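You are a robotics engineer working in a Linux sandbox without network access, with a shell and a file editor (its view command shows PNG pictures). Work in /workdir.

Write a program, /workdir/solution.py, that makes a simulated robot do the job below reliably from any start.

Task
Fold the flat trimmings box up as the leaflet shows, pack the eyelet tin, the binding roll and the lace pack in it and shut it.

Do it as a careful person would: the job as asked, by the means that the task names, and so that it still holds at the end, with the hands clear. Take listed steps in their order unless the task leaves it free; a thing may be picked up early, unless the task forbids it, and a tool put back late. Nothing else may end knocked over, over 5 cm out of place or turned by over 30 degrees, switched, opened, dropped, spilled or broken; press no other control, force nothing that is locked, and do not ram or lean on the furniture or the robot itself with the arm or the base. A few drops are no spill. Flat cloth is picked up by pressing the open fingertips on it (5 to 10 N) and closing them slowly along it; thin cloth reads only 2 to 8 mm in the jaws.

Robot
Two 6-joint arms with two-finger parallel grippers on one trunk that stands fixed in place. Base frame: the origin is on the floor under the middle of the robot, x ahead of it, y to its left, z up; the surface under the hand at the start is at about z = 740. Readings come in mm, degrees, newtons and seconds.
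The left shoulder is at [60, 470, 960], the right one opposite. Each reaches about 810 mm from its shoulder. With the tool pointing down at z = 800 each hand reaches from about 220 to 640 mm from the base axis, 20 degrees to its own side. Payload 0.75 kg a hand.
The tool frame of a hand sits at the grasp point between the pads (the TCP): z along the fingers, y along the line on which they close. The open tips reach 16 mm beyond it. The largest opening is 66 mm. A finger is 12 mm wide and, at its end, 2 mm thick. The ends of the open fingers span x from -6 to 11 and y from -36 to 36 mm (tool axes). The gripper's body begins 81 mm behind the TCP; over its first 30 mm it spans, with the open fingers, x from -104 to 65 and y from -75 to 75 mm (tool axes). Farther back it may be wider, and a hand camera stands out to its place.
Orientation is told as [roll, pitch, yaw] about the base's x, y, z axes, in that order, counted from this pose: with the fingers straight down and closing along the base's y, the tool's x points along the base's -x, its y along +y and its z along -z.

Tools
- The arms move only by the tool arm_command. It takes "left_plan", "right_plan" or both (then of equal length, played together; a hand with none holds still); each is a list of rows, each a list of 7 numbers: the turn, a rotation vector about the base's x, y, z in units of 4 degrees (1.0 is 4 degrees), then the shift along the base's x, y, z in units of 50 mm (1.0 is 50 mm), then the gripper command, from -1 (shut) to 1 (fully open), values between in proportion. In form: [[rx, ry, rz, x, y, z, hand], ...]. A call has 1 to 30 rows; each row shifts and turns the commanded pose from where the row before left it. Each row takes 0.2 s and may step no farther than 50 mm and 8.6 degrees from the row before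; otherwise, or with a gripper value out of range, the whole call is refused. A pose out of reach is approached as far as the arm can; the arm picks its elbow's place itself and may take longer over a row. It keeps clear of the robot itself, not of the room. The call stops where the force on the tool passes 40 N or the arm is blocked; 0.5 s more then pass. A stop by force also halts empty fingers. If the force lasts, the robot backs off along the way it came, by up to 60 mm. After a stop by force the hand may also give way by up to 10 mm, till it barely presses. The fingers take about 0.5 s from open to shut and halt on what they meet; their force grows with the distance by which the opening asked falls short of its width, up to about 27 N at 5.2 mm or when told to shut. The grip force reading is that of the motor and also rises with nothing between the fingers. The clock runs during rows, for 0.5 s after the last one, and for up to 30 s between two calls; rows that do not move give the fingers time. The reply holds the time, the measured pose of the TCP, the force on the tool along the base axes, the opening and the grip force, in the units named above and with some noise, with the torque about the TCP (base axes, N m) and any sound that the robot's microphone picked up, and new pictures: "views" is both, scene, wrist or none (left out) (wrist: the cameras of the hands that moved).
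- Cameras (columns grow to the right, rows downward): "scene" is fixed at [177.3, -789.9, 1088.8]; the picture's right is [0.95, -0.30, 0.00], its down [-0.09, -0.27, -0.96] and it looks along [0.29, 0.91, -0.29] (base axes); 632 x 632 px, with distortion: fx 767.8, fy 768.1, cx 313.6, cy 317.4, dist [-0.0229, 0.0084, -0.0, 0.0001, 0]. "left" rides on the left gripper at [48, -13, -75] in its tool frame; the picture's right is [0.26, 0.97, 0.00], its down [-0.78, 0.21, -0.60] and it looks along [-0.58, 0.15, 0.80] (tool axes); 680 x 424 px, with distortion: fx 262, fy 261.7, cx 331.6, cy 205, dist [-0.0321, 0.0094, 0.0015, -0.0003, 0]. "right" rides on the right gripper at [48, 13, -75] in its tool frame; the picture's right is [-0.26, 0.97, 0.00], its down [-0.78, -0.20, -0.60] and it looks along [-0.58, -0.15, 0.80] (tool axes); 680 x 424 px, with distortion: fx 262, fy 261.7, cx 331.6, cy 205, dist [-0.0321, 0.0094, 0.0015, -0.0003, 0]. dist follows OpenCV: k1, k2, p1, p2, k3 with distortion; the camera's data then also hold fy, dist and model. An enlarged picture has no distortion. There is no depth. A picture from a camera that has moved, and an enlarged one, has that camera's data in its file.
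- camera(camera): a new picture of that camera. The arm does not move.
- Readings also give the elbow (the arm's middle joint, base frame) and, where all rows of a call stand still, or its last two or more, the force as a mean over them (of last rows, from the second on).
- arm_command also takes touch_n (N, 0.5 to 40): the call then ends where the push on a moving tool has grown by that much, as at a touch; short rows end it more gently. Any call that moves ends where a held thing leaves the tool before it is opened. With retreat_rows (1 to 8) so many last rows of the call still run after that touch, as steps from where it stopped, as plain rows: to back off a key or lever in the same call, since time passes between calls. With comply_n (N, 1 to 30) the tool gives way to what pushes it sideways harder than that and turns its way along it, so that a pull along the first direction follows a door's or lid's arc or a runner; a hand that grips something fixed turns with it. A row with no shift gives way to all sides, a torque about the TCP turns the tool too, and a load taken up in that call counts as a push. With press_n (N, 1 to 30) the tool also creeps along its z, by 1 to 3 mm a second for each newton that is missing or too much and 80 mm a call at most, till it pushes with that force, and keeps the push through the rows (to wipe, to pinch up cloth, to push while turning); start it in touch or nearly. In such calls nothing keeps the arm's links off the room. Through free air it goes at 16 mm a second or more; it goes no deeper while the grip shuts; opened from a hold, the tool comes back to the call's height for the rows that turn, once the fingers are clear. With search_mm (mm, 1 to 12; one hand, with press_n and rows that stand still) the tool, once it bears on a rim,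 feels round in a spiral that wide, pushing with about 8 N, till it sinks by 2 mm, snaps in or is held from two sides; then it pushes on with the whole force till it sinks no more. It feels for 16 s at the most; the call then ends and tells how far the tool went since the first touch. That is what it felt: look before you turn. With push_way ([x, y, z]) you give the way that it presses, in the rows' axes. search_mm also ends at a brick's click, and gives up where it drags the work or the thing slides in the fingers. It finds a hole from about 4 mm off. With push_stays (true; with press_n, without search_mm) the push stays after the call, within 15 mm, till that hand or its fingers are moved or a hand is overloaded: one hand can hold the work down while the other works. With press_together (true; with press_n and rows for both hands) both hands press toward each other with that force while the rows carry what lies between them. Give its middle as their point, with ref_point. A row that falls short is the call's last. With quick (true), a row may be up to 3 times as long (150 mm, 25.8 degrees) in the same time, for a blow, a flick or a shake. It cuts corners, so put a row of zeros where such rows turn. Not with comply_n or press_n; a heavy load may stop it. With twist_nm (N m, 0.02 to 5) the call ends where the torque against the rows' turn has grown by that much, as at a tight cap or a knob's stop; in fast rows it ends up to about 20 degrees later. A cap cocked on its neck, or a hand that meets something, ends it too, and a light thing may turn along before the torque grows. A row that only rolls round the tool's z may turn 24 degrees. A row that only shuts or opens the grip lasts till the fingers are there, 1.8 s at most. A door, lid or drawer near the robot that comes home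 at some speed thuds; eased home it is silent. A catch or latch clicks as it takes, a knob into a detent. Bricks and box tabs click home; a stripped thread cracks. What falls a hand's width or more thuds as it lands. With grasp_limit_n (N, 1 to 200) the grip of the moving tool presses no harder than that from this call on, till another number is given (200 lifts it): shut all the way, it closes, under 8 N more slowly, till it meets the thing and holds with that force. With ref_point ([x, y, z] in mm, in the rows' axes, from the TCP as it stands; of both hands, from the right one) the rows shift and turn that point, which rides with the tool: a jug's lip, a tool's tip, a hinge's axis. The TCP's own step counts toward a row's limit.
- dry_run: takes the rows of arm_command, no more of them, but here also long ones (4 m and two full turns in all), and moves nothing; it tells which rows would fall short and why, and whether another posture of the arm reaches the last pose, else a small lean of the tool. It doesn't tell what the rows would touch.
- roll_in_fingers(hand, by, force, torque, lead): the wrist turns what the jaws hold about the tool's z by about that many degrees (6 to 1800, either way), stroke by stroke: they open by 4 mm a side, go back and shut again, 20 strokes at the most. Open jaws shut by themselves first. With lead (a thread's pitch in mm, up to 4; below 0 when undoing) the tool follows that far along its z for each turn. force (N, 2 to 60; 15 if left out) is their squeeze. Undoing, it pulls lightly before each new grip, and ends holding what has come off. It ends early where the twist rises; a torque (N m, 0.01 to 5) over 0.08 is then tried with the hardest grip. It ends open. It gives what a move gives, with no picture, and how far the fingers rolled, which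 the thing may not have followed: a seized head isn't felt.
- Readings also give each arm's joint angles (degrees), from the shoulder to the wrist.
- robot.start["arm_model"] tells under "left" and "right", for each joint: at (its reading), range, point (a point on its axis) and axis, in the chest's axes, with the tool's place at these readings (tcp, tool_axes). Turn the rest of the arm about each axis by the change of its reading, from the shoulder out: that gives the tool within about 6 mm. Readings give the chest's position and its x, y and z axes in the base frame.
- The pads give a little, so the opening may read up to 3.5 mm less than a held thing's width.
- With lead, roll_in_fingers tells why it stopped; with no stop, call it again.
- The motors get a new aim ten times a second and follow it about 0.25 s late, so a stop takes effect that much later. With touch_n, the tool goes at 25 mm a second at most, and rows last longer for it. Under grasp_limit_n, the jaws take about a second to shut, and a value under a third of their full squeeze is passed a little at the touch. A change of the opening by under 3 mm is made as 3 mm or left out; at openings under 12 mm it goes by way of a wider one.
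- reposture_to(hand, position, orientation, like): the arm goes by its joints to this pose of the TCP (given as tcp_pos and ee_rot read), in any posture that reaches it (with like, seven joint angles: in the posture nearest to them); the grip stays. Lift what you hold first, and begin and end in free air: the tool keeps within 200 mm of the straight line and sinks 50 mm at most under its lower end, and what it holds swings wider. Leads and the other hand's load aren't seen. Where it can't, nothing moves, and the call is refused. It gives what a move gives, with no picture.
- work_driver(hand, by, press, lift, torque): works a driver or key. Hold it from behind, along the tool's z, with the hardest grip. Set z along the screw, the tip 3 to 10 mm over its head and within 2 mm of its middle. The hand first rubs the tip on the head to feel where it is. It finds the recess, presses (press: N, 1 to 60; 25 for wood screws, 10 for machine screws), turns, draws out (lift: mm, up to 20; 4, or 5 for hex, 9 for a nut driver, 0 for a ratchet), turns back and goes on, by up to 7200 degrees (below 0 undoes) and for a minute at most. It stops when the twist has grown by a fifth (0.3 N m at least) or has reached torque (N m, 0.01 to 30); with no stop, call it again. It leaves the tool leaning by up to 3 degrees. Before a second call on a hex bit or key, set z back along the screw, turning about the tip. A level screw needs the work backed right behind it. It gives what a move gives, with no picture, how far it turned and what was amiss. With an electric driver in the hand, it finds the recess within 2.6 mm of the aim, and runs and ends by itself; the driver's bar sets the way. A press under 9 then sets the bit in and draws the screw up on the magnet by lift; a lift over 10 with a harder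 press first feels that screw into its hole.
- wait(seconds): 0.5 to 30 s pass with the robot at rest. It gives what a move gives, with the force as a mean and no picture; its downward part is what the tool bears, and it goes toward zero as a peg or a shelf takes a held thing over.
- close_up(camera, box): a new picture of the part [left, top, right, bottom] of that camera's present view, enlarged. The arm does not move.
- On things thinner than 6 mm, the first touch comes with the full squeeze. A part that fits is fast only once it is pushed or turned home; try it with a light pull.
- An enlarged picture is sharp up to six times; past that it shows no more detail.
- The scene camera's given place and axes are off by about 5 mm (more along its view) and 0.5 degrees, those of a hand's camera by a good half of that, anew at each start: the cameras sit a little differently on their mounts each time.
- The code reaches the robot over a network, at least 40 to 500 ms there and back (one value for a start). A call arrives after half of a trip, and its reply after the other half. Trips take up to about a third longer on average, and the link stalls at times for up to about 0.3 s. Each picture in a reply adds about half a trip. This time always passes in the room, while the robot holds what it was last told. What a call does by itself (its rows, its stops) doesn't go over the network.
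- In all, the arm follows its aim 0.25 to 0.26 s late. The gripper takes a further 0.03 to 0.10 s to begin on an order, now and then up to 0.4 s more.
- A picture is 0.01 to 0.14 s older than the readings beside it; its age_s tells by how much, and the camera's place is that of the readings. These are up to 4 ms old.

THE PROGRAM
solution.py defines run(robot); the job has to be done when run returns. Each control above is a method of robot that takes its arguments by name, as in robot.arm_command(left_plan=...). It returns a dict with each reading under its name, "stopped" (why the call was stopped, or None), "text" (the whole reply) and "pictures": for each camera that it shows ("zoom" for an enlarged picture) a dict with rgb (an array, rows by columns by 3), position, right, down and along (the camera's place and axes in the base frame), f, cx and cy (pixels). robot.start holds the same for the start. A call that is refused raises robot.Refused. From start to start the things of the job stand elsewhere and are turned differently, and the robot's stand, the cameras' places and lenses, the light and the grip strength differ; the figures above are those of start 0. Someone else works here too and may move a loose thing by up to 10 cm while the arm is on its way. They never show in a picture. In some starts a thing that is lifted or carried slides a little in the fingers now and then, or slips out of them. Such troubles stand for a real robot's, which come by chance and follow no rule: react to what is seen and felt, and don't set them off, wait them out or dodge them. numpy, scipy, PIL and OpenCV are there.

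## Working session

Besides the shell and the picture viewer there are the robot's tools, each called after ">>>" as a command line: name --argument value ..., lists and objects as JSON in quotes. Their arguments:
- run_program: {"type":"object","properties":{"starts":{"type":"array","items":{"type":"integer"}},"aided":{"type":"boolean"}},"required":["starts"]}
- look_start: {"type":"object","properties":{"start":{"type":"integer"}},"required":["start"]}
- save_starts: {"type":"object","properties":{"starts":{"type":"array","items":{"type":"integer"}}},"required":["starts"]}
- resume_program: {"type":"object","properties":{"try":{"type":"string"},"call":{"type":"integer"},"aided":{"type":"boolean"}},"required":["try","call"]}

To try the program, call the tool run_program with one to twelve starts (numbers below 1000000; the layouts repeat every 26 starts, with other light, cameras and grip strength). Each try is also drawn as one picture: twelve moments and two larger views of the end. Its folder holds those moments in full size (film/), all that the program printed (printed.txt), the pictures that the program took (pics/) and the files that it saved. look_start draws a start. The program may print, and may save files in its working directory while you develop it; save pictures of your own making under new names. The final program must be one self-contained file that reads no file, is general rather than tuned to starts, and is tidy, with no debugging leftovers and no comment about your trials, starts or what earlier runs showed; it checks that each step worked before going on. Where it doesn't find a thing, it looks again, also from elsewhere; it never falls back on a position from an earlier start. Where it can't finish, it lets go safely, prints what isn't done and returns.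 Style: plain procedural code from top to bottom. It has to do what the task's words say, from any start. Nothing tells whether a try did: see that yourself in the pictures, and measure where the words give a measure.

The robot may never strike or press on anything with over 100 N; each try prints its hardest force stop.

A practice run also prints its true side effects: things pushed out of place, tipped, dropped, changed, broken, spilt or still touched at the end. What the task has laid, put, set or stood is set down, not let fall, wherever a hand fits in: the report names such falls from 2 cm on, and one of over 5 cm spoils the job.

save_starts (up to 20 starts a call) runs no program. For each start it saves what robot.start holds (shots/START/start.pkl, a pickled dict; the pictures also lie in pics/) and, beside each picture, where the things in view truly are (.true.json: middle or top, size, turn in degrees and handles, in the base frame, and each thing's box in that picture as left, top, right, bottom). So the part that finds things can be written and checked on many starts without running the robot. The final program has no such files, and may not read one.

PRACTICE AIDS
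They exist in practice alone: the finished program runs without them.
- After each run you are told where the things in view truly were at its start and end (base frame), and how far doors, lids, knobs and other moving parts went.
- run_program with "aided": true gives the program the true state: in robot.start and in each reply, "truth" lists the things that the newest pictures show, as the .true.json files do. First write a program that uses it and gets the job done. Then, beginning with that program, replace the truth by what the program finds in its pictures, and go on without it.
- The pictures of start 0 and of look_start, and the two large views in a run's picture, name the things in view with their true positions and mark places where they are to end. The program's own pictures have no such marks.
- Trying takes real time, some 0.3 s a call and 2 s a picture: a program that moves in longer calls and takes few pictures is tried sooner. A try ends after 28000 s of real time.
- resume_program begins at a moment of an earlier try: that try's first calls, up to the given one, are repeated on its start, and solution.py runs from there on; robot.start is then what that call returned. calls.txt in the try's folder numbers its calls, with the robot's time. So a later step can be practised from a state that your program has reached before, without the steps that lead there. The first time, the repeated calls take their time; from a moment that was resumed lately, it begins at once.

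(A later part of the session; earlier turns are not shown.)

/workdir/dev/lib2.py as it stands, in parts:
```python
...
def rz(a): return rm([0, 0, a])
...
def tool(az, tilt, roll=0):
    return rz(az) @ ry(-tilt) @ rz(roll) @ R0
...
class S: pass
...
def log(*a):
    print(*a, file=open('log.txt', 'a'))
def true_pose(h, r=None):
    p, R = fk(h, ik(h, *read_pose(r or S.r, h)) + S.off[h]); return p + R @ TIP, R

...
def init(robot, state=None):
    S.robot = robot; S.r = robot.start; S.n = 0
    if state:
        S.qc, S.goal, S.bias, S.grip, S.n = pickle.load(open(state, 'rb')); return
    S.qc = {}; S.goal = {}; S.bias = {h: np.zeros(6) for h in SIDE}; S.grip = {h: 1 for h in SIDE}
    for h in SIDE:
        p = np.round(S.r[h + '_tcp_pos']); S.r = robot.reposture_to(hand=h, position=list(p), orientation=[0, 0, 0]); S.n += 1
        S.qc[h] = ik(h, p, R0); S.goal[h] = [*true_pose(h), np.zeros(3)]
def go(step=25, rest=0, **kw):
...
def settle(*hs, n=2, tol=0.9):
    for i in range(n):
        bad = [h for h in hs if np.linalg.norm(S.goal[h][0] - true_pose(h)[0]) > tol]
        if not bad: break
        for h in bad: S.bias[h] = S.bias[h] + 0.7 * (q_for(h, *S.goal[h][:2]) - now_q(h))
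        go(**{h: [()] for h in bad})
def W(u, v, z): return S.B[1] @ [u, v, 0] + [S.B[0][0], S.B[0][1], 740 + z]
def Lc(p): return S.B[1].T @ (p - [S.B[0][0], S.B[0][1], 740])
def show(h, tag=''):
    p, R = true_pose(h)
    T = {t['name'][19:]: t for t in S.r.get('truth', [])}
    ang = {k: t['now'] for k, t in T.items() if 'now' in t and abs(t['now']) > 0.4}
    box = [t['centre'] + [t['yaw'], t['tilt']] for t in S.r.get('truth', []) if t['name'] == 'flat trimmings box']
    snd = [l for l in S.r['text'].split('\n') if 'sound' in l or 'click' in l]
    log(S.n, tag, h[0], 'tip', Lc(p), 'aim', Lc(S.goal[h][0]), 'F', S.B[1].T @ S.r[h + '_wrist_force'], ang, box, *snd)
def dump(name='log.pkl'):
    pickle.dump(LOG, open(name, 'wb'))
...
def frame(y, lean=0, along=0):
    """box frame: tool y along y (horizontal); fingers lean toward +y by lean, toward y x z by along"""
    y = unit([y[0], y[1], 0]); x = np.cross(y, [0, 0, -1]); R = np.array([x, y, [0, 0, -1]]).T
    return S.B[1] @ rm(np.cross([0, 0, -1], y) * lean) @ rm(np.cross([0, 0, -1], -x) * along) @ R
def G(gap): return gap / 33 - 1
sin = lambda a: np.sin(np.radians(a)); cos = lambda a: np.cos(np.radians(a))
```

View /workdir/tmp/a.png

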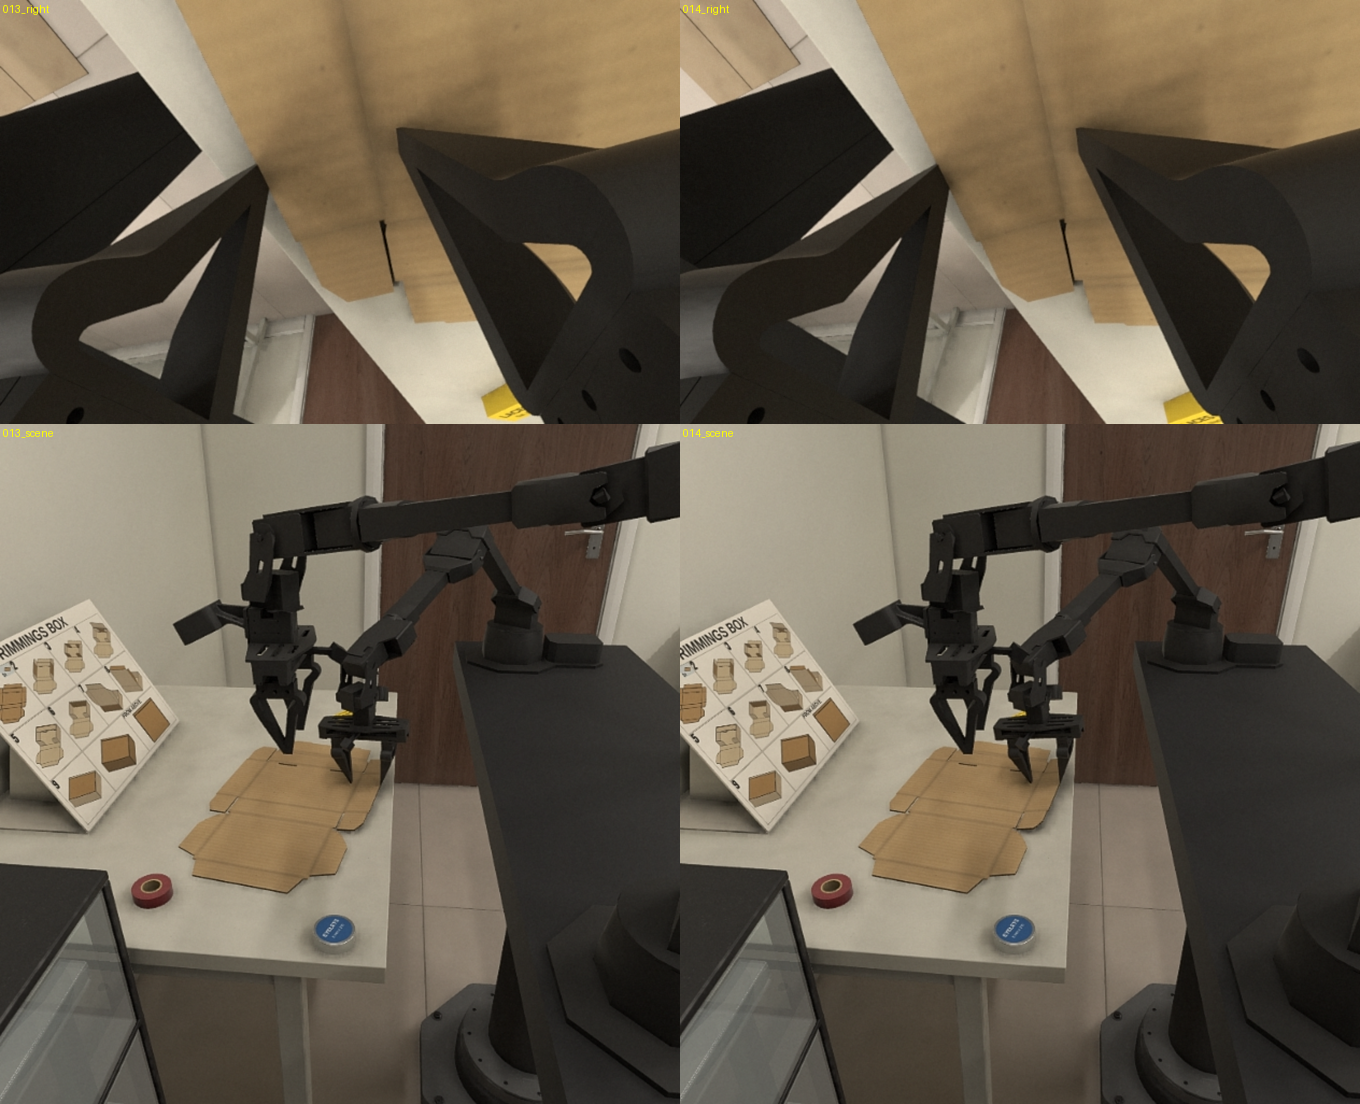

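```bash
cd /workdir; cat runs/014_start15/calls.txt | cut -c1-150; cd dev; cat > e10.py <<'E'
def pose(pin,lean,gap,cmd=None,F=None):
    R=frame([1,0],lean,0); return pin-R[:,1]*gap/2,R,G(gap) if cmd is None else cmd,F
def sh(t):
    show('right',t); P,R=true_pose('right'); g=S.r['right_finger_gap']
    log('    in',Lc(P+R[:,1]*g/2),'out',Lc(P-R[:,1]*g/2),g,S.r['right_gripper_force'])
def run(robot):
    init(robot,'/workdir/runs/014_start15/state10.pkl')
    p=lambda z:W(-82,-30,z)
    go(right=[(None,None,-1,[0,0,-20])],rest=3,grasp_limit_n=11,views='scene'); sh('more')
    gap=S.r['right_finger_gap']
    for a in (-2,-6,-10,-13,-16,-19,-22,-25,-28,-32):
        go(right=[pose(p(2.9),a,gap,-1)],views='scene'); sh(a); gap=S.r['right_finger_gap']
        if gap<20: break
    dump()
E
cat lib2.py e10.py > ../solution.py
```

```text
1 0.9 s reposture_to
2 1.8 s reposture_to
3 6.1 s arm_command
4 7.9 s arm_command
5 9.4 s arm_command
6 10.4 s arm_command
7 11.5 s arm_command
8 12.5 s arm_command
9 13.6 s arm_command
10 15.7 s arm_command
11 16.8 s arm_command
12 18.0 s arm_command
13 19.1 s arm_command
14 21.7 s arm_command
15 23.1 s arm_command
```

>>> resume_program --try "014_start15" --call 10 --aided true

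```text
start 15: the program ran to its end; ended at 28 s after 9 calls; force stops 0; side effects: trim box is still touched; picture: runs/015_start15/film.png
truly, at the start (base frame, mm): flat trimmings box middle [474.0, -16.0, 741.0], turned -10.0 degrees; eyelet tin middle [379.0, 342.0, 748.0], turned -113.0 degrees; flat trimmings box inside top [475.0, -15.0, 743.0], turned -10.0 degrees; binding roll middle [629.0, 287.0, 748.0], turned 77.0 degrees; lace pack middle [426.0, -299.0, 748.0], turned 54.0 degrees; flat trimmings box lid flap middle [517.0, 238.0, 741.0], turned to 0.0 degrees (shut 90.0, open 0.0); flat trimmings box left lid wing middle [402.0, 177.0, 741.0], turned to 0.0 degrees (shut 90.0, open 0.0); flat trimmings box left front ear middle [348.0, -89.0, 741.0], turned to -0.0 degrees (shut 90.0, open 0.0); flat trimmings box lid middle [504.0, 158.0, 741.0], turned to 0.0 degrees (shut 90.0, open 0.0); flat trimmings box left side middle [363.0, 2.0, 741.0], turned to 0.0 degrees (shut 90.0, open 0.0); flat trimmings box front wall middle [459.0, -106.0, 741.0], turned to -0.0 degrees (shut 90.0, open 0.0); flat trimmings box wall top middle [455.0, -130.0, 741.0], turned to -0.0 degrees (shut 90.0, open 0.0); flat trimmings box inner wall middle [451.0, -154.0, 741.0], turned to 0.0 degrees (shut 90.0, open 0.0); flat trimmings box left back ear middle [378.0, 91.0, 741.0], turned to 0.0 degrees (shut 90.0, open 0.0); flat trimmings box back wall middle [489.0, 73.0, 741.0], turned to -0.0 degrees (shut 90.0, open 0.0); flat trimmings box right lid wing middle [606.0, 143.0, 741.0], turned to 0.0 degrees (shut 90.0, open 0.0)
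truly, at the end (base frame, mm): flat trimmings box middle [462.0, -20.0, 741.0], turned -10.0 degrees; eyelet tin middle [379.0, 342.0, 748.0], turned -113.0 degrees; flat trimmings box inside top [462.0, -19.0, 743.0], turned -10.0 degrees; binding roll middle [629.0, 287.0, 748.0], turned 77.0 degrees; lace pack middle [426.0, -299.0, 748.0], turned 54.0 degrees; flat trimmings box left side middle [351.0, -1.0, 744.0], turned to 7.1 degrees (shut 90.0, open 0.0); flat trimmings box left front ear middle [335.0, -92.0, 744.0], turned to 0.0 degrees (shut 90.0, open 0.0); flat trimmings box front wall middle [446.0, -110.0, 742.0], turned to 0.2 degrees (shut 90.0, open 0.0); flat trimmings box wall top middle [442.0, -134.0, 742.0], turned to -0.0 degrees (shut 90.0, open 0.0); flat trimmings box left back ear middle [367.0, 88.0, 744.0], turned to 0.1 degrees (shut 90.0, open 0.0); flat trimmings box inner wall middle [438.0, -158.0, 742.0], turned to -0.0 degrees (shut 90.0, open 0.0); flat trimmings box back wall middle [478.0, 69.0, 742.0], turned to 0.1 degrees (shut 90.0, open 0.0); flat trimmings box right side middle [573.0, -40.0, 742.0], turned to 0.0 degrees (shut 90.0, open 0.0); flat trimmings box right front ear middle [557.0, -132.0, 742.0], turned to -0.0 degrees (shut 90.0, open 0.0); flat trimmings box left lid wing middle [392.0, 174.0, 742.0], turned to 0.0 degrees (shut 90.0, open 0.0); flat trimmings box lid middle [493.0, 153.0, 742.0], turned to -0.1 degrees (shut 90.0, open 0.0)
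truly, parts that move: flat trimmings box lid flap turns from 90 (shut) to 0 (open) degrees: 0 at the start, 0 to 0 on the way, 0 at the end; flat trimmings box left lid wing turns from 90 (shut) to 0 (open) degrees: 0 at the start, 0 to 0 on the way, 0 at the end; flat trimmings box left front ear turns from 90 (shut) to 0 (open) degrees: -0 at the start, -0 to 0.1 on the way, 0 at the end; flat trimmings box lid turns from 90 (shut) to 0 (open) degrees: 0 at the start, -0.1 to 0 on the way, -0.1 at the end; flat trimmings box left side turns from 90 (shut) to 0 (open) degrees: 0 at the start, 0 to 25.1 on the way, 7.1 at the end; flat trimmings box front wall turns from 90 (shut) to 0 (open) degrees: -0 at the start, -0 to 0.2 on the way, 0.2 at the end; flat trimmings box wall top turns from 90 (shut) to 0 (open) degrees: -0 at the start, -0 to -0 on the way, -0 at the end; flat trimmings box inner wall turns from 90 (shut) to 0 (open) degrees: 0 at the start, 0 to 0 on the way, -0 at the end
```

```bash
cd /workdir; cat $(ls -d runs/* | tail -1)/log.txt
```

```text
11 more r tip [-106.9  -31.5    1.1] aim [-108.  -30.    2.] F [ 3.3  8.3 21.2] {} [[474.0, -16.0, 741.0, -10.0, 0]]
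    in [-81.  -31.5   2.1] out [-132.8  -31.4    0. ] 51.9 10.0
12 -2 r tip [-106.8  -31.3    2.9] aim [-107.9  -30.     3.8] F [ -6.9 -14.8  28.8] {'left side': 4.3} [[474.0, -16.0, 741.0, -10.0, 0]]
    in [-80.9 -31.4   2.3] out [-132.7  -31.2    3.5] 51.8 10.0
13 -6 r tip [-106.6  -31.1    4.6] aim [-107.8  -30.     5.6] F [ -7.1 -13.3  28.9] {'left side': 9.1} [[475.0, -16.0, 741.0, -10.0, 0]]
    in [-80.9 -31.2   2.2] out [-132.2  -31.1    6.9] 51.6 9.5
14 -10 r tip [-106.   -31.     6.5] aim [-107.4  -30.     7.4] F [ -8.3 -14.5  30.1] {'left side': 14.3} [[475.0, -16.0, 741.0, -10.0, 0]]
    in [-80.8 -31.1   2.3] out [-131.2  -31.    10.7] 51.1 10.0
15 -13 r tip [-105.9  -31.2    8. ] aim [-106.9  -30.     8.6] F [-3.7 -4.6 29.6] {'left side': 17.8} [[475.0, -16.0, 741.0, -10.0, 0]]
    in [-81.  -31.3   2.6] out [-130.7  -31.1   13.5] 50.9 10.3
16 -16 r tip [-105.3  -30.9    9.1] aim [-106.5  -30.     9.9] F [-10.2 -15.2  30.3] {'left side': 21.4} [[475.0, -16.0, 741.0, -10.0, 0]]
    in [-80.9 -31.    2.4] out [-129.7  -30.8   15.7] 50.6 9.6
17 -19 r tip [-104.7  -30.5   10.5] aim [-105.9  -30.    11.1] F [-3.7 -4.  30.8] {'left side': 25.1} [[475.0, -16.0, 741.0, -10.0, 0]]
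    in [-80.9 -30.5   2.6] out [-128.6  -30.4   18.4] 50.3 9.9
18 -22 r tip [-101.6  -31.2   10.6] aim [-105.3  -30.    12.3] F [ -7.1 -10.7  27. ] {'left side': 7.1} [[474.0, -16.0, 741.0, -9.0, 0]]
    in [-81.3 -31.    2.8] out [-121.9  -31.3   18.5] 43.5 0.2
19 -25 r tip [-92.1 -36.5   2.9] aim [-101.7  -30.    12.1] F [-4.3 -8.3 22.3] {'left side': 7.1} [[462.0, -20.0, 741.0, -10.0, 0]]
    in [-92.1 -36.5   2.9] out [-92.1 -36.5   2.9] 0.0 5.8
```

```bash
cd /workdir/dev; cat >> lib2.py <<'E'
def pose(pin,lean,gap,cmd=None,F=None):
    R=frame([1,0],lean,0); return pin-R[:,1]*gap/2,R,G(gap) if cmd is None else cmd,F
def sh(t,h='right'):
    show(h,t); P,R=true_pose(h); g=S.r[h+'_finger_gap']
    log('    +y',Lc(P+R[:,1]*g/2),'-y',Lc(P-R[:,1]*g/2),g,S.r[h+'_gripper_force'],'T',S.B[1].T@S.r[h+'_torque']*100)
E
cat > e11.py <<'E'
def run(robot):
    init(robot,'/workdir/runs/015_start15/state16.pkl')
    p=lambda z:W(-82,-30,z)
    go(right=[pose(p(2.9),-16,51,G(64))],rest=2,grasp_limit_n=200,views='scene'); sh('open')
    go(right=[pose(p(40),-5,64,None,[0,0,0])],views='scene'); sh('up')
    RL=tool(-60,30,0)
    go(left=[(W(-20,60,100),RL,-1)]); go(left=[(W(-20,60,12),RL,-1)]); go(left=[(W(-20,60,2.9),RL,-1),(None,None,None,[0,0,-15])],step=4,views='scene'); sh('hold','left')
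    def out(u,z,lean,gap=64):
        R=frame([1,0],lean,0); return W(u,-45,z)+R[:,1]*gap/2,R,G(gap)
    go(right=[out(-145,30,35)]); sh('over')
    go(right=[out(-145,4,35)],step=6); settle('right'); sh('down')
    go(right=[out(-135,3.5,35)],step=3); sh('in')
    go(right=[out(-128,3.5,35)],step=3,views='both'); sh('in')
    def arc(a,r=37): return -91.5-r*cos(a)-1.5*sin(a),1.5+r*sin(a)-1.5*cos(a)
    for top in (45,70,90):
        for a in range(15 if top==45 else top-20,top+1,10):
            go(right=[out(*arc(a),35)],step=4,views='scene'); sh(a)
        go(right=[out(*arc(a),35) for a in range(top,9,-10)],step=6,views='scene'); sh('back')
        go(right=[out(*arc(a),35) for a in range(15,top-5,10)],step=6)
    dump()
E
cat lib2.py e11.py > ../solution.py; cat ../runs/015_start15/calls.txt | tail -12
```

```text
8 12.5 s arm_command
9 13.6 s arm_command
10 15.7 s arm_command
11 17.4 s arm_command
12 18.5 s arm_command
13 19.6 s arm_command
14 21.2 s arm_command
15 22.8 s arm_command
16 23.9 s arm_command
17 25.2 s arm_command
18 26.5 s arm_command
19 27.9 s arm_command
```

>>> resume_program --try "015_start15" --call 16 --aided true

```text
start 15: the program crashed; ended at 37 s after 8 calls; force stops 1, the hardest at 45 N; side effects: trim box is still touched; picture: runs/016_start15/film.png
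truly, at the start (base frame, mm): flat trimmings box middle [474.0, -16.0, 741.0], turned -10.0 degrees; eyelet tin middle [379.0, 342.0, 748.0], turned -113.0 degrees; flat trimmings box inside top [475.0, -15.0, 743.0], turned -10.0 degrees; binding roll middle [629.0, 287.0, 748.0], turned 77.0 degrees; lace pack middle [426.0, -299.0, 748.0], turned 54.0 degrees; flat trimmings box lid flap middle [517.0, 238.0, 741.0], turned to 0.0 degrees (shut 90.0, open 0.0); flat trimmings box left lid wing middle [402.0, 177.0, 741.0], turned to 0.0 degrees (shut 90.0, open 0.0); flat trimmings box left front ear middle [348.0, -89.0, 741.0], turned to -0.0 degrees (shut 90.0, open 0.0); flat trimmings box lid middle [504.0, 158.0, 741.0], turned to 0.0 degrees (shut 90.0, open 0.0); flat trimmings box left side middle [363.0, 2.0, 741.0], turned to 0.0 degrees (shut 90.0, open 0.0); flat trimmings box front wall middle [459.0, -106.0, 741.0], turned to -0.0 degrees (shut 90.0, open 0.0); flat trimmings box wall top middle [455.0, -130.0, 741.0], turned to -0.0 degrees (shut 90.0, open 0.0); flat trimmings box inner wall middle [451.0, -154.0, 741.0], turned to 0.0 degrees (shut 90.0, open 0.0); flat trimmings box left back ear middle [378.0, 91.0, 741.0], turned to 0.0 degrees (shut 90.0, open 0.0); flat trimmings box back wall middle [489.0, 73.0, 741.0], turned to -0.0 degrees (shut 90.0, open 0.0); flat trimmings box right lid wing middle [606.0, 143.0, 741.0], turned to 0.0 degrees (shut 90.0, open 0.0)
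truly, at the end (base frame, mm): flat trimmings box middle [476.0, -17.0, 741.0], turned -10.0 degrees; eyelet tin middle [379.0, 342.0, 748.0], turned -113.0 degrees; flat trimmings box inside top [476.0, -15.0, 743.0], turned -10.0 degrees; binding roll middle [629.0, 287.0, 748.0], turned 77.0 degrees; lace pack middle [426.0, -299.0, 748.0], turned 54.0 degrees; flat trimmings box back wall middle [491.0, 73.0, 741.0], turned to 0.2 degrees (shut 90.0, open 0.0); flat trimmings box left side middle [365.0, 2.0, 743.0], turned to 4.2 degrees (shut 90.0, open 0.0); flat trimmings box left front ear middle [349.0, -90.0, 743.0], turned to 0.0 degrees (shut 90.0, open 0.0); flat trimmings box left back ear middle [380.0, 91.0, 743.0], turned to 0.1 degrees (shut 90.0, open 0.0); flat trimmings box lid middle [506.0, 157.0, 742.0], turned to -0.1 degrees (shut 90.0, open 0.0); flat trimmings box left lid wing middle [404.0, 177.0, 742.0], turned to 0.0 degrees (shut 90.0, open 0.0); flat trimmings box right back ear middle [602.0, 53.0, 741.0], turned to 0.1 degrees (shut 90.0, open 0.0); flat trimmings box front wall middle [461.0, -106.0, 742.0], turned to 0.1 degrees (shut 90.0, open 0.0); flat trimmings box right side middle [588.0, -36.0, 742.0], turned to 0.1 degrees (shut 90.0, open 0.0); flat trimmings box wall top middle [457.0, -131.0, 742.0], turned to -0.0 degrees (shut 90.0, open 0.0); flat trimmings box right lid wing middle [608.0, 142.0, 742.0], turned to -0.0 degrees (shut 90.0, open 0.0)
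truly, parts that move: flat trimmings box lid flap turns from 90 (shut) to 0 (open) degrees: 0 at the start, 0 to 0 on the way, 0 at the end; flat trimmings box left lid wing turns from 90 (shut) to 0 (open) degrees: 0 at the start, 0 to 0 on the way, 0 at the end; flat trimmings box left front ear turns from 90 (shut) to 0 (open) degrees: -0 at the start, -0 to 0.1 on the way, 0 at the end; flat trimmings box lid turns from 90 (shut) to 0 (open) degrees: 0 at the start, -0.1 to 0 on the way, -0.1 at the end; flat trimmings box left side turns from 90 (shut) to 0 (open) degrees: 0 at the start, 0 to 21.4 on the way, 4.2 at the end; flat trimmings box front wall turns from 90 (shut) to 0 (open) degrees: -0 at the start, -0 to 0.1 on the way, 0.1 at the end; flat trimmings box wall top turns from 90 (shut) to 0 (open) degrees: -0 at the start, -0 to -0 on the way, -0 at the end; flat trimmings box inner wall turns from 90 (shut) to 0 (open) degrees: 0 at the start, 0 to 0 on the way, -0 at the end
Traceback (most recent call last):
  File "solution.py", line 133, in run
    go(right=[out(-145,4,35)],step=6); settle('right'); sh('down')
                                       ~~~~~~^^^^^^^^^
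  File "solution.py", line 97, in settle
    go(**{h: [()] for h in bad})
    ~~^^^^^^^^^^^^^^^^^^^^^^^^^^
  File "solution.py", line 81, in go
    S.r = S.robot.arm_command(views=views if i + 30 >= N else 'none', **{h + '_plan': [[float(x) for x in q] for q in v[i:i + 30]] for h, v in rows.items()}, **kw)
          ~~~~~~~~~~~~~~~~~~~^^^^^^^^^^^^^^^^^^^^^^^^^^^^^^^^^^^^^^^^^^^^^^^^^^^^^^^^^^^^^^^^^^^^^^^^^^^^^^^^^^^^^^^^^^^^^^^^^^^^^^^^^^^^^^^^^^^^^^^^^^^^^^^^^^^^^^
Refused: row 1 steps farther than a row can; nothing moved
```

```bash
cd /workdir; cat $(ls -d runs/* | tail -1)/log.txt
```

```text
STOP stopped in row 1 (right hand): the force on the tool passed its limit at 45 N (the readings are from after the stop); the commanded pose is now the measured one
17 open r tip [-110.4  -29.8   11.2] aim [-110.4  -29.8   11.2] F [0.7 4.5 2.9] {'left side': 4.2} [[475.0, -15.0, 741.0, -10.0, 0]]
    +y [-80.3 -29.9   2.6] -y [-140.5  -29.6   19.8] 62.6 0.1 T [  9.4 -24.7  -6. ]
18 up r tip [-111.8  -26.8   47.5] aim [-113.9  -30.    42.8] F [ 9.3 17.3 -4.4] {'left side': 4.2} [[475.0, -15.0, 742.0, -10.0, 0]]
    +y [-79.7 -26.5  44.7] -y [-143.9  -27.    50.4] 64.5 0.1 T [-17.4  18.2   2. ]
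21 hold l tip [-18.8  60.4   4.7] aim [-20.   60.    2.9] F [-4.5  4.5 25.7] {'left side': 4.2} [[476.0, -17.0, 741.0, -10.0, 0]]
    +y [-18.8  60.4   4.7] -y [-18.8  60.4   4.7] 0.0 15.6 T [11.  41.5 -6. ]
REACH right hand out of reach, approached as far as the arm can row 6 (row 6: joint 6 at its end (1 is at the shoulder); short by 4.0 mm and 5.0 degrees)
22 over r tip [-112.   -36.3   51.8] aim [-118.8  -45.    48.4] F [ 4.4 16.5 -5.2] {'left side': 4.2} [[476.0, -17.0, 741.0, -10.0, 0]]
    +y [-82.3 -35.2  64.3] -y [-141.7  -37.4   39.3] 64.5 0.0 T [-23.7   8.  -12. ]
```

```bash
cd /workdir/dev; cat > e11.py <<'E'
def run(robot):
    init(robot,'/workdir/runs/016_start15/state21.pkl')
    S.B=(np.array([475.5,-16.5]),rz(-10))
    def out(u,z,lean,gap=64):
        R=frame([-1,0],-lean,0); return W(u,-45,z)-R[:,1]*gap/2,R,G(gap)
    go(right=[(W(-150,-150,100),frame([1,0],0,0))]);go(right=[(None,frame([0,1],0,0))]);go(right=[(None,frame([-1,0],0,0))])
    go(right=[out(-145,30,35)]); sh('over')
    go(right=[out(-145,4,35)],step=6); settle('right'); sh('down')
    go(right=[out(-135,3,35)],step=3); sh('in')
    go(right=[out(-128,3,35)],step=3,views='both'); sh('in')
    def arc(a,r=37): return -91.5-r*cos(a)-1.5*sin(a),1.5+r*sin(a)-1.5*cos(a)
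    for top in (45,70,90):
        for a in range(15 if top==45 else top-20,top+1,10):
            go(right=[out(*arc(a),35)],step=4,views='scene'); sh(a)
        go(right=[out(*arc(a),35) for a in range(top,9,-10)],step=6,views='scene'); sh('back')
        go(right=[out(*arc(a),35) for a in range(15,top-5,10)],step=6)
    dump()
E
cat lib2.py e11.py > ../solution.py
```

```text
(no output)
```

>>> resume_program --try "016_start15" --call 21 --aided true

```text
start 15: the program ran to its end; ended at 82 s after 25 calls; force stops 1, the hardest at 45 N; side effects: trim box is still touched; picture: runs/017_start15/film.png
truly, at the start (base frame, mm): flat trimmings box middle [474.0, -16.0, 741.0], turned -10.0 degrees; eyelet tin middle [379.0, 342.0, 748.0], turned -113.0 degrees; flat trimmings box inside top [475.0, -15.0, 743.0], turned -10.0 degrees; binding roll middle [629.0, 287.0, 748.0], turned 77.0 degrees; lace pack middle [426.0, -299.0, 748.0], turned 54.0 degrees; flat trimmings box lid flap middle [517.0, 238.0, 741.0], turned to 0.0 degrees (shut 90.0, open 0.0); flat trimmings box left lid wing middle [402.0, 177.0, 741.0], turned to 0.0 degrees (shut 90.0, open 0.0); flat trimmings box left front ear middle [348.0, -89.0, 741.0], turned to -0.0 degrees (shut 90.0, open 0.0); flat trimmings box lid middle [504.0, 158.0, 741.0], turned to 0.0 degrees (shut 90.0, open 0.0); flat trimmings box left side middle [363.0, 2.0, 741.0], turned to 0.0 degrees (shut 90.0, open 0.0); flat trimmings box front wall middle [459.0, -106.0, 741.0], turned to -0.0 degrees (shut 90.0, open 0.0); flat trimmings box wall top middle [455.0, -130.0, 741.0], turned to -0.0 degrees (shut 90.0, open 0.0); flat trimmings box inner wall middle [451.0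, -154.0, 741.0], turned to 0.0 degrees (shut 90.0, open 0.0); flat trimmings box left back ear middle [378.0, 91.0, 741.0], turned to 0.0 degrees (shut 90.0, open 0.0); flat trimmings box back wall middle [489.0, 73.0, 741.0], turned to -0.0 degrees (shut 90.0, open 0.0); flat trimmings box right lid wing middle [606.0, 143.0, 741.0], turned to 0.0 degrees (shut 90.0, open 0.0)
truly, at the end (base frame, mm): flat trimmings box middle [477.0, -18.0, 741.0], turned -9.0 degrees; eyelet tin middle [379.0, 342.0, 748.0], turned -113.0 degrees; flat trimmings box inside top [477.0, -16.0, 743.0], turned -9.0 degrees; binding roll middle [629.0, 287.0, 748.0], turned 77.0 degrees; flat trimmings box back wall middle [492.0, 72.0, 741.0], turned to 0.2 degrees (shut 90.0, open 0.0); flat trimmings box left side middle [365.0, 1.0, 743.0], turned to 4.3 degrees (shut 90.0, open 0.0); flat trimmings box left front ear middle [350.0, -91.0, 743.0], turned to 0.0 degrees (shut 90.0, open 0.0); flat trimmings box left back ear middle [380.0, 89.0, 743.0], turned to 0.0 degrees (shut 90.0, open 0.0); flat trimmings box lid middle [506.0, 156.0, 742.0], turned to -0.1 degrees (shut 90.0, open 0.0); flat trimmings box front wall middle [462.0, -107.0, 742.0], turned to 0.0 degrees (shut 90.0, open 0.0); flat trimmings box wall top middle [458.0, -132.0, 742.0], turned to -0.0 degrees (shut 90.0, open 0.0); flat trimmings box left lid wing middle [405.0, 176.0, 742.0], turned to -0.0 degrees (shut 90.0, open 0.0); flat trimmings box right back ear middle [603.0, 53.0, 742.0], turned to 0.2 degrees (shut 90.0, open 0.0); flat trimmings box inner wall middle [454.0, -156.0, 742.0], turned to -0.0 degrees (shut 90.0, open 0.0); flat trimmings box right side middle [589.0, -36.0, 742.0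], turned to 0.1 degrees (shut 90.0, open 0.0); flat trimmings box right lid wing middle [608.0, 142.0, 742.0], turned to -0.0 degrees (shut 90.0, open 0.0)
truly, parts that move: flat trimmings box lid flap turns from 90 (shut) to 0 (open) degrees: 0 at the start, 0 to 0 on the way, 0 at the end; flat trimmings box left lid wing turns from 90 (shut) to 0 (open) degrees: 0 at the start, 0 to 0 on the way, -0 at the end; flat trimmings box left front ear turns from 90 (shut) to 0 (open) degrees: -0 at the start, -0 to 0.1 on the way, 0 at the end; flat trimmings box lid turns from 90 (shut) to 0 (open) degrees: 0 at the start, -0.1 to 0 on the way, -0.1 at the end; flat trimmings box left side turns from 90 (shut) to 0 (open) degrees: 0 at the start, 0 to 21.4 on the way, 4.3 at the end; flat trimmings box front wall turns from 90 (shut) to 0 (open) degrees: -0 at the start, -0 to 0.1 on the way, 0 at the end; flat trimmings box wall top turns from 90 (shut) to 0 (open) degrees: -0 at the start, -0 to -0 on the way, -0 at the end; flat trimmings box inner wall turns from 90 (shut) to 0 (open) degrees: 0 at the start, 0 to 0 on the way, -0 at the end
```

```bash
cd /workdir; cat $(ls -d runs/* | tail -1)/log.txt
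```

```text
25 over r tip [-118.   -43.4   54.6] aim [-118.8  -45.    48.4] F [ -1.5 -11.1   4. ] {'left side': 4.2} [[476.0, -17.0, 741.0, -10.0, 0]]
    +y [-144.7  -43.8   36.5] -y [-91.4 -43.   72.7] 64.5 0.2 T [16. 13.  9.]
28 down r tip [-118.   -45.6   21.7] aim [-118.8  -45.    22.4] F [ 1.3 12.3 -6.1] {'left side': 4.2} [[476.0, -17.0, 741.0, -10.0, 0]]
    +y [-144.6  -45.6    3.4] -y [-91.5 -45.6  40.1] 64.5 0.1 T [-17.1  -1.  -18. ]
29 in r tip [-108.6  -44.8   22. ] aim [-108.8  -45.    21.4] F [-3.5 -7.9  2.4] {'left side': 4.2} [[476.0, -17.0, 741.0, -10.0, 0]]
    +y [-135.1  -44.8    3.7] -y [-82.1 -44.8  40.4] 64.5 0.0 T [-18.1   4.9 -22. ]
30 in r tip [-100.1  -42.9   25.5] aim [-101.8  -45.    21.4] F [ -2.5 -10.    4.8] {'left side': 4.2} [[476.0, -17.0, 741.0, -10.0, 0]]
    +y [-126.5  -42.8    7. ] -y [-73.7 -42.9  44. ] 64.5 0.0 T [-2.4 -9.6  5. ]
31 15 r tip [-100.5  -44.    28.3] aim [-101.4  -45.    28. ] F [ 2.9 12.8 -8.3] {'left side': 4.2} [[477.0, -17.0, 741.0, -10.0, 0]]
    +y [-127.   -44.     9.8] -y [-74.1 -43.9  46.8] 64.5 0.0 T [16.9  2.  19. ]
32 25 r tip [-99.5 -45.8  33.4] aim [-99.5 -45.   34.1] F [ 0.6  2.7 -8.6] {'left side': 4.2} [[477.0, -17.0, 741.0, -10.0, 0]]
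    +y [-126.   -46.1   14.9] -y [-73.1 -45.5  51.8] 64.5 0.0 T [18.8 -2.8 16. ]
33 35 r tip [-96.8 -46.2  39.4] aim [-96.5 -45.   39.8] F [ 0.3  1.3 -7.5] {'left side': 4.2} [[477.0, -17.0, 741.0, -10.0, 0]]
    +y [-123.3  -46.3   21. ] -y [-70.4 -46.1  57.9] 64.5 0.1 T [15.9  1.8 18. ]
34 45 r tip [-92.4 -44.9  46.2] aim [-92.5 -45.   45. ] F [ 1.2  3.8 -7.5] {'left side': 4.2} [[477.0, -17.0, 741.0, -10.0, 0]]
    +y [-118.9  -44.9   27.7] -y [-66.  -44.8  64.7] 64.5 0.1 T [ 8.2 -0.6 14. ]
35 back r tip [-100.4  -43.9   30.5] aim [-101.4  -45.    28. ] F [-0.4  1.1  3.9] {'left side': 4.2} [[477.0, -17.0, 741.0, -9.0, 0]]
    +y [-126.8  -43.8   11.9] -y [-74.1 -43.9  49. ] 64.5 0.1 T [-21.4   0.3 -21. ]
37 50 r tip [-91.  -45.5  45.6] aim [-90.2 -45.   47.2] F [ 0.2  1.5 -7.1] {'left side': 4.2} [[477.0, -18.0, 741.0, -9.0, 0]]
    +y [-117.3  -45.6   27.1] -y [-64.6 -45.4  64.2] 64.5 0.2 T [18.6 -1.8 20. ]
38 60 r tip [-84.3 -45.3  50.6] aim [-85.1 -45.   51.1] F [ 0.6  2.7 -6.4] {'left side': 4.3} [[477.0, -18.0, 741.0, -9.0, 0]]
    +y [-110.6  -45.4   32.1] -y [-57.9 -45.3  69.2] 64.5 0.0 T [-3.5 -8.7  1. ]
39 70 r tip [-78.  -44.1  54.7] aim [-79.4 -45.   54.1] F [ 0.3  1.4 -6.2] {'left side': 4.3} [[477.0, -18.0, 741.0, -9.0, 0]]
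    +y [-104.4  -44.    36.2] -y [-51.6 -44.1  73.3] 64.5 0.0 T [ -9.2   0.4 -12. ]
40 back r tip [-100.3  -45.8   28.6] aim [-102.   -45.    24.8] F [0.2 2.2 4.4] {'left side': 4.3} [[477.0, -18.0, 741.0, -9.0, 0]]
    +y [-126.7  -45.7   10. ] -y [-73.9 -45.9  47.2] 64.5 0.1 T [-19.9   3.6 -18. ]
42 70 r tip [-78.3 -43.2  53.8] aim [-79.4 -45.   54.1] F [ 0.2  1.2 -7.1] {'left side': 4.3} [[477.0, -18.0, 741.0, -9.0, 0]]
    +y [-104.8  -43.3   35.4] -y [-51.9 -43.2  72.3] 64.5 0.0 T [18.4 -0.8 19. ]
43 80 r tip [-71.8 -43.8  56.5] aim [-73.2 -45.   56. ] F [ 0.7 -1.  -4.3] {'left side': 4.3} [[477.0, -18.0, 741.0, -9.0, 0]]
    +y [-98.1 -43.9  37.9] -y [-45.4 -43.8  75. ] 64.5 0.0 T [14.2 -5.6 18. ]
44 90 r tip [-64.7 -42.1  60.5] aim [-66.8 -45.   56.9] F [ -2.4 -11.6   2.6] {'left side': 4.3} [[477.0, -18.0, 741.0, -9.0, 0]]
    +y [-91.  -41.9  41.9] -y [-38.4 -42.3  79.1] 64.5 0.1 T [17.  -4.1 16. ]
45 back r tip [-100.6  -45.    27.8] aim [-102.   -45.    24.8] F [-0.   0.1  4.3] {'left side': 4.3} [[477.0, -18.0, 741.0, -9.0, 0]]
    +y [-126.9  -45.     9.2] -y [-74.2 -45.1  46.3] 64.5 0.1 T [-16.3   0.2 -18. ]
```

```bash
cd /workdir/dev; cat > e11.py <<'E'
def run(robot):
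    init(robot,'/workdir/runs/017_start15/state28.pkl')
    S.B=(np.array([475.5,-16.5]),rz(-10))
    def out(u,z,lean,gap=64,F=None):
        R=frame([-1,0],-lean,0); return W(u,-45,z)-R[:,1]*gap/2,R,G(gap),F
    go(right=[out(-140,0.5,35),(None,None,None,[0,0,-5])],step=3); sh('plant')
    go(left=[(W(-30,60,2.9),None,None,S.B[1]@[-6,0,-15])],step=3,views='both'); sh('drag'); sh('drag','left')
    go(left=[(W(-34,60,2.9),None,None,S.B[1]@[-6,0,-15])],step=3,views='both'); sh('drag'); sh('drag','left')
    c=[t for t in S.r['truth'] if t['name']=='flat trimmings box'][0]
    S.B=(np.array(c['centre'][:2]),rz(c['yaw']))
    go(left=[(None,None,None,S.B[1]@[-2,0,-15])])
    def arc(a,r=37): return -91.5-r*cos(a)-1.5*sin(a),1.5+r*sin(a)-1.5*cos(a)
    for top in (45,70,90):
        for a in range(15 if top==45 else top-20,top+1,10):
            go(right=[out(*arc(a),35,F=[0,0,0])],step=4,views='scene'); sh(a)
        if max(t.get('now',0) for t in S.r['truth'])<12: break
        go(right=[out(*arc(a),35) for a in range(top,9,-10)],step=6,views='scene'); sh('back')
        go(right=[out(*arc(a),35) for a in range(15,top-5,10)],step=6)
    dump()
E
cat lib2.py e11.py > ../solution.py
```

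```text
(no output)
```

>>> resume_program --try "017_start15" --call 28 --aided true

```text
start 15: the program ran to its end; ended at 85 s after 20 calls; force stops 0; side effects: trim box is still touched; trim box left side is still touched; picture: runs/018_start15/film.png
truly, at the start (base frame, mm): flat trimmings box middle [474.0, -16.0, 741.0], turned -10.0 degrees; eyelet tin middle [379.0, 342.0, 748.0], turned -113.0 degrees; flat trimmings box inside top [475.0, -15.0, 743.0], turned -10.0 degrees; binding roll middle [629.0, 287.0, 748.0], turned 77.0 degrees; lace pack middle [426.0, -299.0, 748.0], turned 54.0 degrees; flat trimmings box lid flap middle [517.0, 238.0, 741.0], turned to 0.0 degrees (shut 90.0, open 0.0); flat trimmings box left lid wing middle [402.0, 177.0, 741.0], turned to 0.0 degrees (shut 90.0, open 0.0); flat trimmings box left front ear middle [348.0, -89.0, 741.0], turned to -0.0 degrees (shut 90.0, open 0.0); flat trimmings box lid middle [504.0, 158.0, 741.0], turned to 0.0 degrees (shut 90.0, open 0.0); flat trimmings box left side middle [363.0, 2.0, 741.0], turned to 0.0 degrees (shut 90.0, open 0.0); flat trimmings box front wall middle [459.0, -106.0, 741.0], turned to -0.0 degrees (shut 90.0, open 0.0); flat trimmings box wall top middle [455.0, -130.0, 741.0], turned to -0.0 degrees (shut 90.0, open 0.0); flat trimmings box inner wall middle [451.0, -154.0, 741.0], turned to 0.0 degrees (shut 90.0, open 0.0); flat trimmings box left back ear middle [378.0, 91.0, 741.0], turned to 0.0 degrees (shut 90.0, open 0.0); flat trimmings box back wall middle [489.0, 73.0, 741.0], turned to -0.0 degrees (shut 90.0, open 0.0); flat trimmings box right lid wing middle [606.0, 143.0, 741.0], turned to 0.0 degrees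 (shut 90.0, open 0.0)
truly, at the end (base frame, mm): flat trimmings box middle [469.0, -11.0, 744.0], turned -7.0 degrees; eyelet tin middle [379.0, 342.0, 748.0], turned -113.0 degrees; flat trimmings box inside top [469.0, -10.0, 746.0], turned -7.0 degrees; binding roll middle [629.0, 287.0, 748.0], turned 77.0 degrees; lace pack middle [426.0, -299.0, 748.0], turned 54.0 degrees; flat trimmings box back wall middle [480.0, 79.0, 741.0], turned to 2.6 degrees (shut 90.0, open 0.0); flat trimmings box left side middle [366.0, 3.0, 762.0], turned to 53.4 degrees (shut 90.0, open 0.0); flat trimmings box left front ear middle [354.0, -89.0, 766.0], turned to 0.0 degrees (shut 90.0, open 0.0); flat trimmings box left back ear middle [378.0, 92.0, 758.0], turned to 1.3 degrees (shut 90.0, open 0.0); flat trimmings box lid middle [491.0, 163.0, 742.0], turned to -0.2 degrees (shut 90.0, open 0.0); flat trimmings box front wall middle [458.0, -101.0, 748.0], turned to 0.0 degrees (shut 90.0, open 0.0); flat trimmings box wall top middle [455.0, -126.0, 749.0], turned to -0.0 degrees (shut 90.0, open 0.0); flat trimmings box left lid wing middle [389.0, 179.0, 742.0], turned to 0.0 degrees (shut 90.0, open 0.0); flat trimmings box right back ear middle [592.0, 64.0, 742.0], turned to 2.4 degrees (shut 90.0, open 0.0); flat trimmings box inner wall middle [451.0, -150.0, 750.0], turned to -0.0 degrees (shut 90.0, open 0.0); flat trimmings box right side middle [581.0, -26.0, 744.0], turned to 0.2 degrees (shut 90.0, open 0.0)
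truly, parts that move: flat trimmings box lid flap turns from 90 (shut) to 0 (open) degrees: 0 at the start, 0 to 0 on the way, -0 at the end; flat trimmings box left lid wing turns from 90 (shut) to 0 (open) degrees: 0 at the start, 0 to 0 on the way, 0 at the end; flat trimmings box left front ear turns from 90 (shut) to 0 (open) degrees: -0 at the start, -0 to 0.1 on the way, 0 at the end; flat trimmings box lid turns from 90 (shut) to 0 (open) degrees: 0 at the start, -0.2 to 0 on the way, -0.2 at the end; flat trimmings box left side turns from 90 (shut) to 0 (open) degrees: 0 at the start, 0 to 56 on the way, 53.4 at the end; flat trimmings box front wall turns from 90 (shut) to 0 (open) degrees: -0 at the start, -0 to 0.1 on the way, 0 at the end; flat trimmings box wall top turns from 90 (shut) to 0 (open) degrees: -0 at the start, -0 to -0 on the way, -0 at the end; flat trimmings box inner wall turns from 90 (shut) to 0 (open) degrees: 0 at the start, 0 to 0 on the way, -0 at the end
```

```bash
cd /workdir; cat $(ls -d runs/* | tail -1)/log.txt
```

```text
29 plant r tip [-114.1  -44.5   18.1] aim [-113.8  -45.    18.9] F [-2.3 -8.9  8.1] {'left side': 4.2} [[476.0, -17.0, 741.0, -10.0, 0]]
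    +y [-140.4  -44.5    0.1] -y [-87.8 -44.4  36.2] 63.8 0.0 T [ 9.1 11.8 17. ]
30 drag r tip [-114.3  -44.3   18.1] aim [-113.8  -45.    18.9] F [-1.9 -6.9  8.9] {'left side': 5.3} [[467.0, -12.0, 741.0, -9.0, 0]]
    +y [-140.6  -44.4    0.1] -y [-88.1 -44.2  36.2] 63.7 0.1 T [14.3 22.8 20. ]
30 drag l tip [-31.2  63.4   5. ] aim [-30.   60.    2.9] F [15.2 -3.6 14.2] {'left side': 5.3} [[467.0, -12.0, 741.0, -9.0, 0]]
    +y [-31.2  63.4   5. ] -y [-31.2  63.4   5. ] 0.0 15.8 T [ 12.5  15.4 -17. ]
31 drag r tip [-114.3  -44.3   18.1] aim [-113.8  -45.    18.9] F [-2.4 -6.3  8.6] {'left side': 5.8} [[467.0, -11.0, 742.0, -8.0, 0]]
    +y [-140.6  -44.4    0.1] -y [-88.1 -44.2  36.2] 63.7 0.0 T [13.8 19.7 21. ]
31 drag l tip [-32.6  64.4   5.2] aim [-34.   60.    2.9] F [15.1 -3.4 14. ] {'left side': 5.8} [[467.0, -11.0, 742.0, -8.0, 0]]
    +y [-32.6  64.4   5.2] -y [-32.6  64.4   5.2] 0.0 15.7 T [ 4.7  7.9 -5. ]
33 15 r tip [-106.2  -46.1   24.9] aim [-101.4  -45.    28. ] F [ 1.  13.6 -9.7] {'back wall': 2.0, 'left side': 9.2, 'left back ear': 1.2, 'right back ear': 1.8} [[466.0, -11.0, 744.0, -8.0, 2]]
    +y [-133.   -46.6    6.5] -y [-79.4 -45.6  43.2] 65.0 1.4 T [-24.2  -0.4 -16. ]
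34 25 r tip [-105.6  -45.7   29.7] aim [-99.5 -45.   34.1] F [-1.3  1.6 -9.5] {'back wall': 3.6, 'left side': 11.1, 'left back ear': 2.6, 'right back ear': 3.3} [[467.0, -11.0, 746.0, -8.0, 3]]
    +y [-132.4  -46.3   11.1] -y [-78.8 -45.1  48.2] 65.2 1.4 T [14.  1. 22.]
35 35 r tip [-105.   -44.5   33.6] aim [-96.5 -45.   39.8] F [ -3.2  -0.3 -10.1] {'back wall': 5.3, 'left side': 12.3, 'left back ear': 4.1, 'right back ear': 4.9} [[467.0, -11.0, 748.0, -8.0, 5]]
    +y [-132.   -45.4   15. ] -y [-78.1 -43.5  52.1] 65.5 1.1 T [ 8.9  8.3 25. ]
36 45 r tip [-104.3  -42.3   37.9] aim [-92.5 -45.   45. ] F [-3.7 -0.2 -9.7] {'back wall': 7.0, 'left side': 14.6, 'left back ear': 5.6, 'right back ear': 6.5} [[467.0, -10.0, 750.0, -8.0, 7]]
    +y [-131.3  -43.4   19.4] -y [-77.3 -41.3  56.4] 65.5 1.9 T [10.8  2.5 26. ]
37 back r tip [-105.3  -44.2   28.7] aim [-101.4  -45.    28. ] F [-0.3  1.   2.8] {'back wall': 3.3, 'left side': 11.1, 'left back ear': 2.3, 'right back ear': 3.0} [[467.0, -11.0, 745.0, -8.0, 3]]
    +y [-131.9  -44.5   10.2] -y [-78.7 -43.9  47.2] 64.8 0.4 T [-22.5  -5.2 -11. ]
39 50 r tip [-104.   -43.1   38.3] aim [-90.2 -45.   47.2] F [ -4.6  -1.1 -10.7] {'back wall': 6.6, 'left side': 14.8, 'left back ear': 5.3, 'right back ear': 6.1} [[467.0, -11.0, 749.0, -8.0, 6]]
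    +y [-131.1  -44.2   19.9] -y [-76.8 -41.9  56.8] 65.7 2.9 T [ 9.5  4.4 29. ]
40 60 r tip [-103.   -41.8   41.5] aim [-85.1 -45.   51.1] F [ -6.9  -0.7 -10.1] {'back wall': 7.6, 'left side': 17.0, 'left back ear': 6.1, 'right back ear': 7.1} [[468.0, -11.0, 750.0, -8.0, 7]]
    +y [-130.3  -43.3   23.1] -y [-75.7 -40.4  60. ] 66.0 3.2 T [ 6.   7.9 29. ]
41 70 r tip [-101.7  -39.8   44.6] aim [-79.4 -45.   54.1] F [-7.4 -2.1 -9.7] {'back wall': 8.4, 'left side': 20.2, 'left back ear': 6.8, 'right back ear': 7.8} [[468.0, -10.0, 751.0, -8.0, 8]]
    +y [-129.   -41.5   26.2] -y [-74.3 -38.1  63. ] 66.0 3.2 T [ 2.1  6.4 29. ]
42 back r tip [-103.9  -44.5   27.1] aim [-102.   -45.    24.8] F [-0.9 -0.5  2.5] {'back wall': 2.7, 'left side': 11.0, 'left back ear': 1.7, 'right back ear': 2.4} [[468.0, -11.0, 744.0, -8.0, 3]]
    +y [-130.5  -44.5    8.6] -y [-77.4 -44.5  45.5] 64.7 0.5 T [-19.1  -0.7 -16. ]
44 70 r tip [-100.6  -40.1   46. ] aim [-79.4 -45.   54.1] F [-6.6 -2.1 -8.5] {'back wall': 8.5, 'left side': 21.6, 'left back ear': 6.8, 'right back ear': 7.9} [[469.0, -11.0, 751.0, -7.0, 8]]
    +y [-127.9  -41.5   27.5] -y [-73.4 -38.6  64.6] 66.0 3.1 T [ 3.4 11.6 26. ]
45 80 r tip [-97.5 -37.2  48.8] aim [-73.2 -45.   56. ] F [-8.1 -6.1 -5.8] {'back wall': 8.7, 'left side': 28.1, 'left back ear': 6.8, 'right back ear': 8.1} [[469.0, -11.0, 752.0, -7.0, 9]]
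    +y [-124.7  -38.8   30.3] -y [-70.2 -35.6  67.3] 66.0 3.3 T [ 5.  14.8 32. ]
46 90 r tip [-82.9 -37.7  53.3] aim [-66.8 -45.   56.9] F [-7.4 -7.5  0.3] {'back wall': 3.5, 'left side': 56.0, 'left back ear': 1.3, 'right back ear': 3.2} [[469.0, -11.0, 745.0, -7.0, 3]]
    +y [-110.   -38.5   34.8] -y [-55.9 -36.8  71.9] 65.6 2.0 T [-19.6  24.5 -24. ]
47 back r tip [-102.4  -45.9   26.4] aim [-102.   -45.    24.8] F [-0.8 -3.4  4.3] {'back wall': 0.8, 'left side': 27.1, 'left back ear': 1.3, 'right back ear': 1.4} [[469.0, -11.0, 741.0, -7.0, 0]]
    +y [-128.8  -45.8    7.9] -y [-76.  -45.9  44.9] 64.5 0.1 T [-19.   -1.7 -20. ]
```

```bash
cd /workdir/dev; python3 - <<'E'
s=open('lib2.py').read()
s=s[:s.index('def pose(pin')]+'''def sh(t,h='right'):
    P,R=true_pose(h); g=S.r[h+'_finger_gap']
    T = {t['name'][19:]: t for t in S.r.get('truth', [])}
    ang = ' '.join('%s=%.1f'%(''.join(w[0] for w in k.split()),t['now']) for k, t in T.items() if 'now' in t and abs(t['now']) > 0.9)
    box = [t['centre'] + [t['yaw'], t['tilt']] for t in S.r.get('truth', []) if t['name'] == 'flat trimmings box']
    snd = [l for l in S.r['text'].split('\\n') if 'sound' in l or 'click' in l]
    log(S.n,t,h[0],'+y',Lc(P+R[:,1]*g/2),'-y',Lc(P-R[:,1]*g/2),'err',Lc(P)-Lc(S.goal[h][0]),'g',g,S.r[h+'_gripper_force'],'Fz',S.r[h+'_wrist_force'][2],ang,np.array(box).ravel(),*snd)
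def truebox():
    c=[t for t in S.r['truth'] if t['name']=='flat trimmings box']
    if c: S.B=(np.array(c[0]['centre'][:2]),rz(c[0]['yaw']))
def angle(name):
    return ([t['now'] for t in S.r['truth'] if t['name'][19:]==name]+[None])[0]
'''
open('lib2.py','w').write(s)
E
cat > e12.py <<'E'
def run(robot):
    init(robot,'/workdir/runs/018_start15/state47.pkl')
    S.B=(np.array([469,-11.]),rz(-7))
    def P(uin,z,lean,gap,F=None,cmd=None):
        R=frame([-1,0],-lean,0); return W(uin,-30,z)+R[:,1]*gap/2,R,G(gap) if cmd is None else cmd,F
    go(right=[(W(-125,-45,60),None)])
    go(right=[P(-78,60,0,64)]); go(right=[P(-78,12,-2,64)])
    go(right=[P(-78,2.9,-4,64),(None,None,None,[0,0,-16])],step=4,views='scene'); sh('press')
    for lean,gap in ((-4,53),(-8,50),(-12,46),(-14,40),(-14,34),(-14,28),(-14,22)):
        go(right=[P(-78,2.9,lean,gap)],rest=1,views='scene'); sh((lean,gap))
    robot.wait(seconds=10); go(right=[()],views='scene'); sh('waited')
    for lean,gap in ((-14,28),(-14,34),(-14,42),(-14,52),(-14,62)):
        go(right=[P(-78,2.9,lean,gap)],rest=1,views='scene'); sh((lean,gap))
    robot.wait(seconds=20); go(right=[()],views='both'); sh('waited')
    dump()
E
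cat lib2.py e12.py > ../solution.py; ls ../runs/018_start15/state4*
```

```text
../runs/018_start15/state40.pkl
../runs/018_start15/state41.pkl
../runs/018_start15/state42.pkl
../runs/018_start15/state43.pkl
../runs/018_start15/state44.pkl
../runs/018_start15/state45.pkl
../runs/018_start15/state46.pkl
../runs/018_start15/state47.pkl
../runs/018_start15/state48.pkl
```

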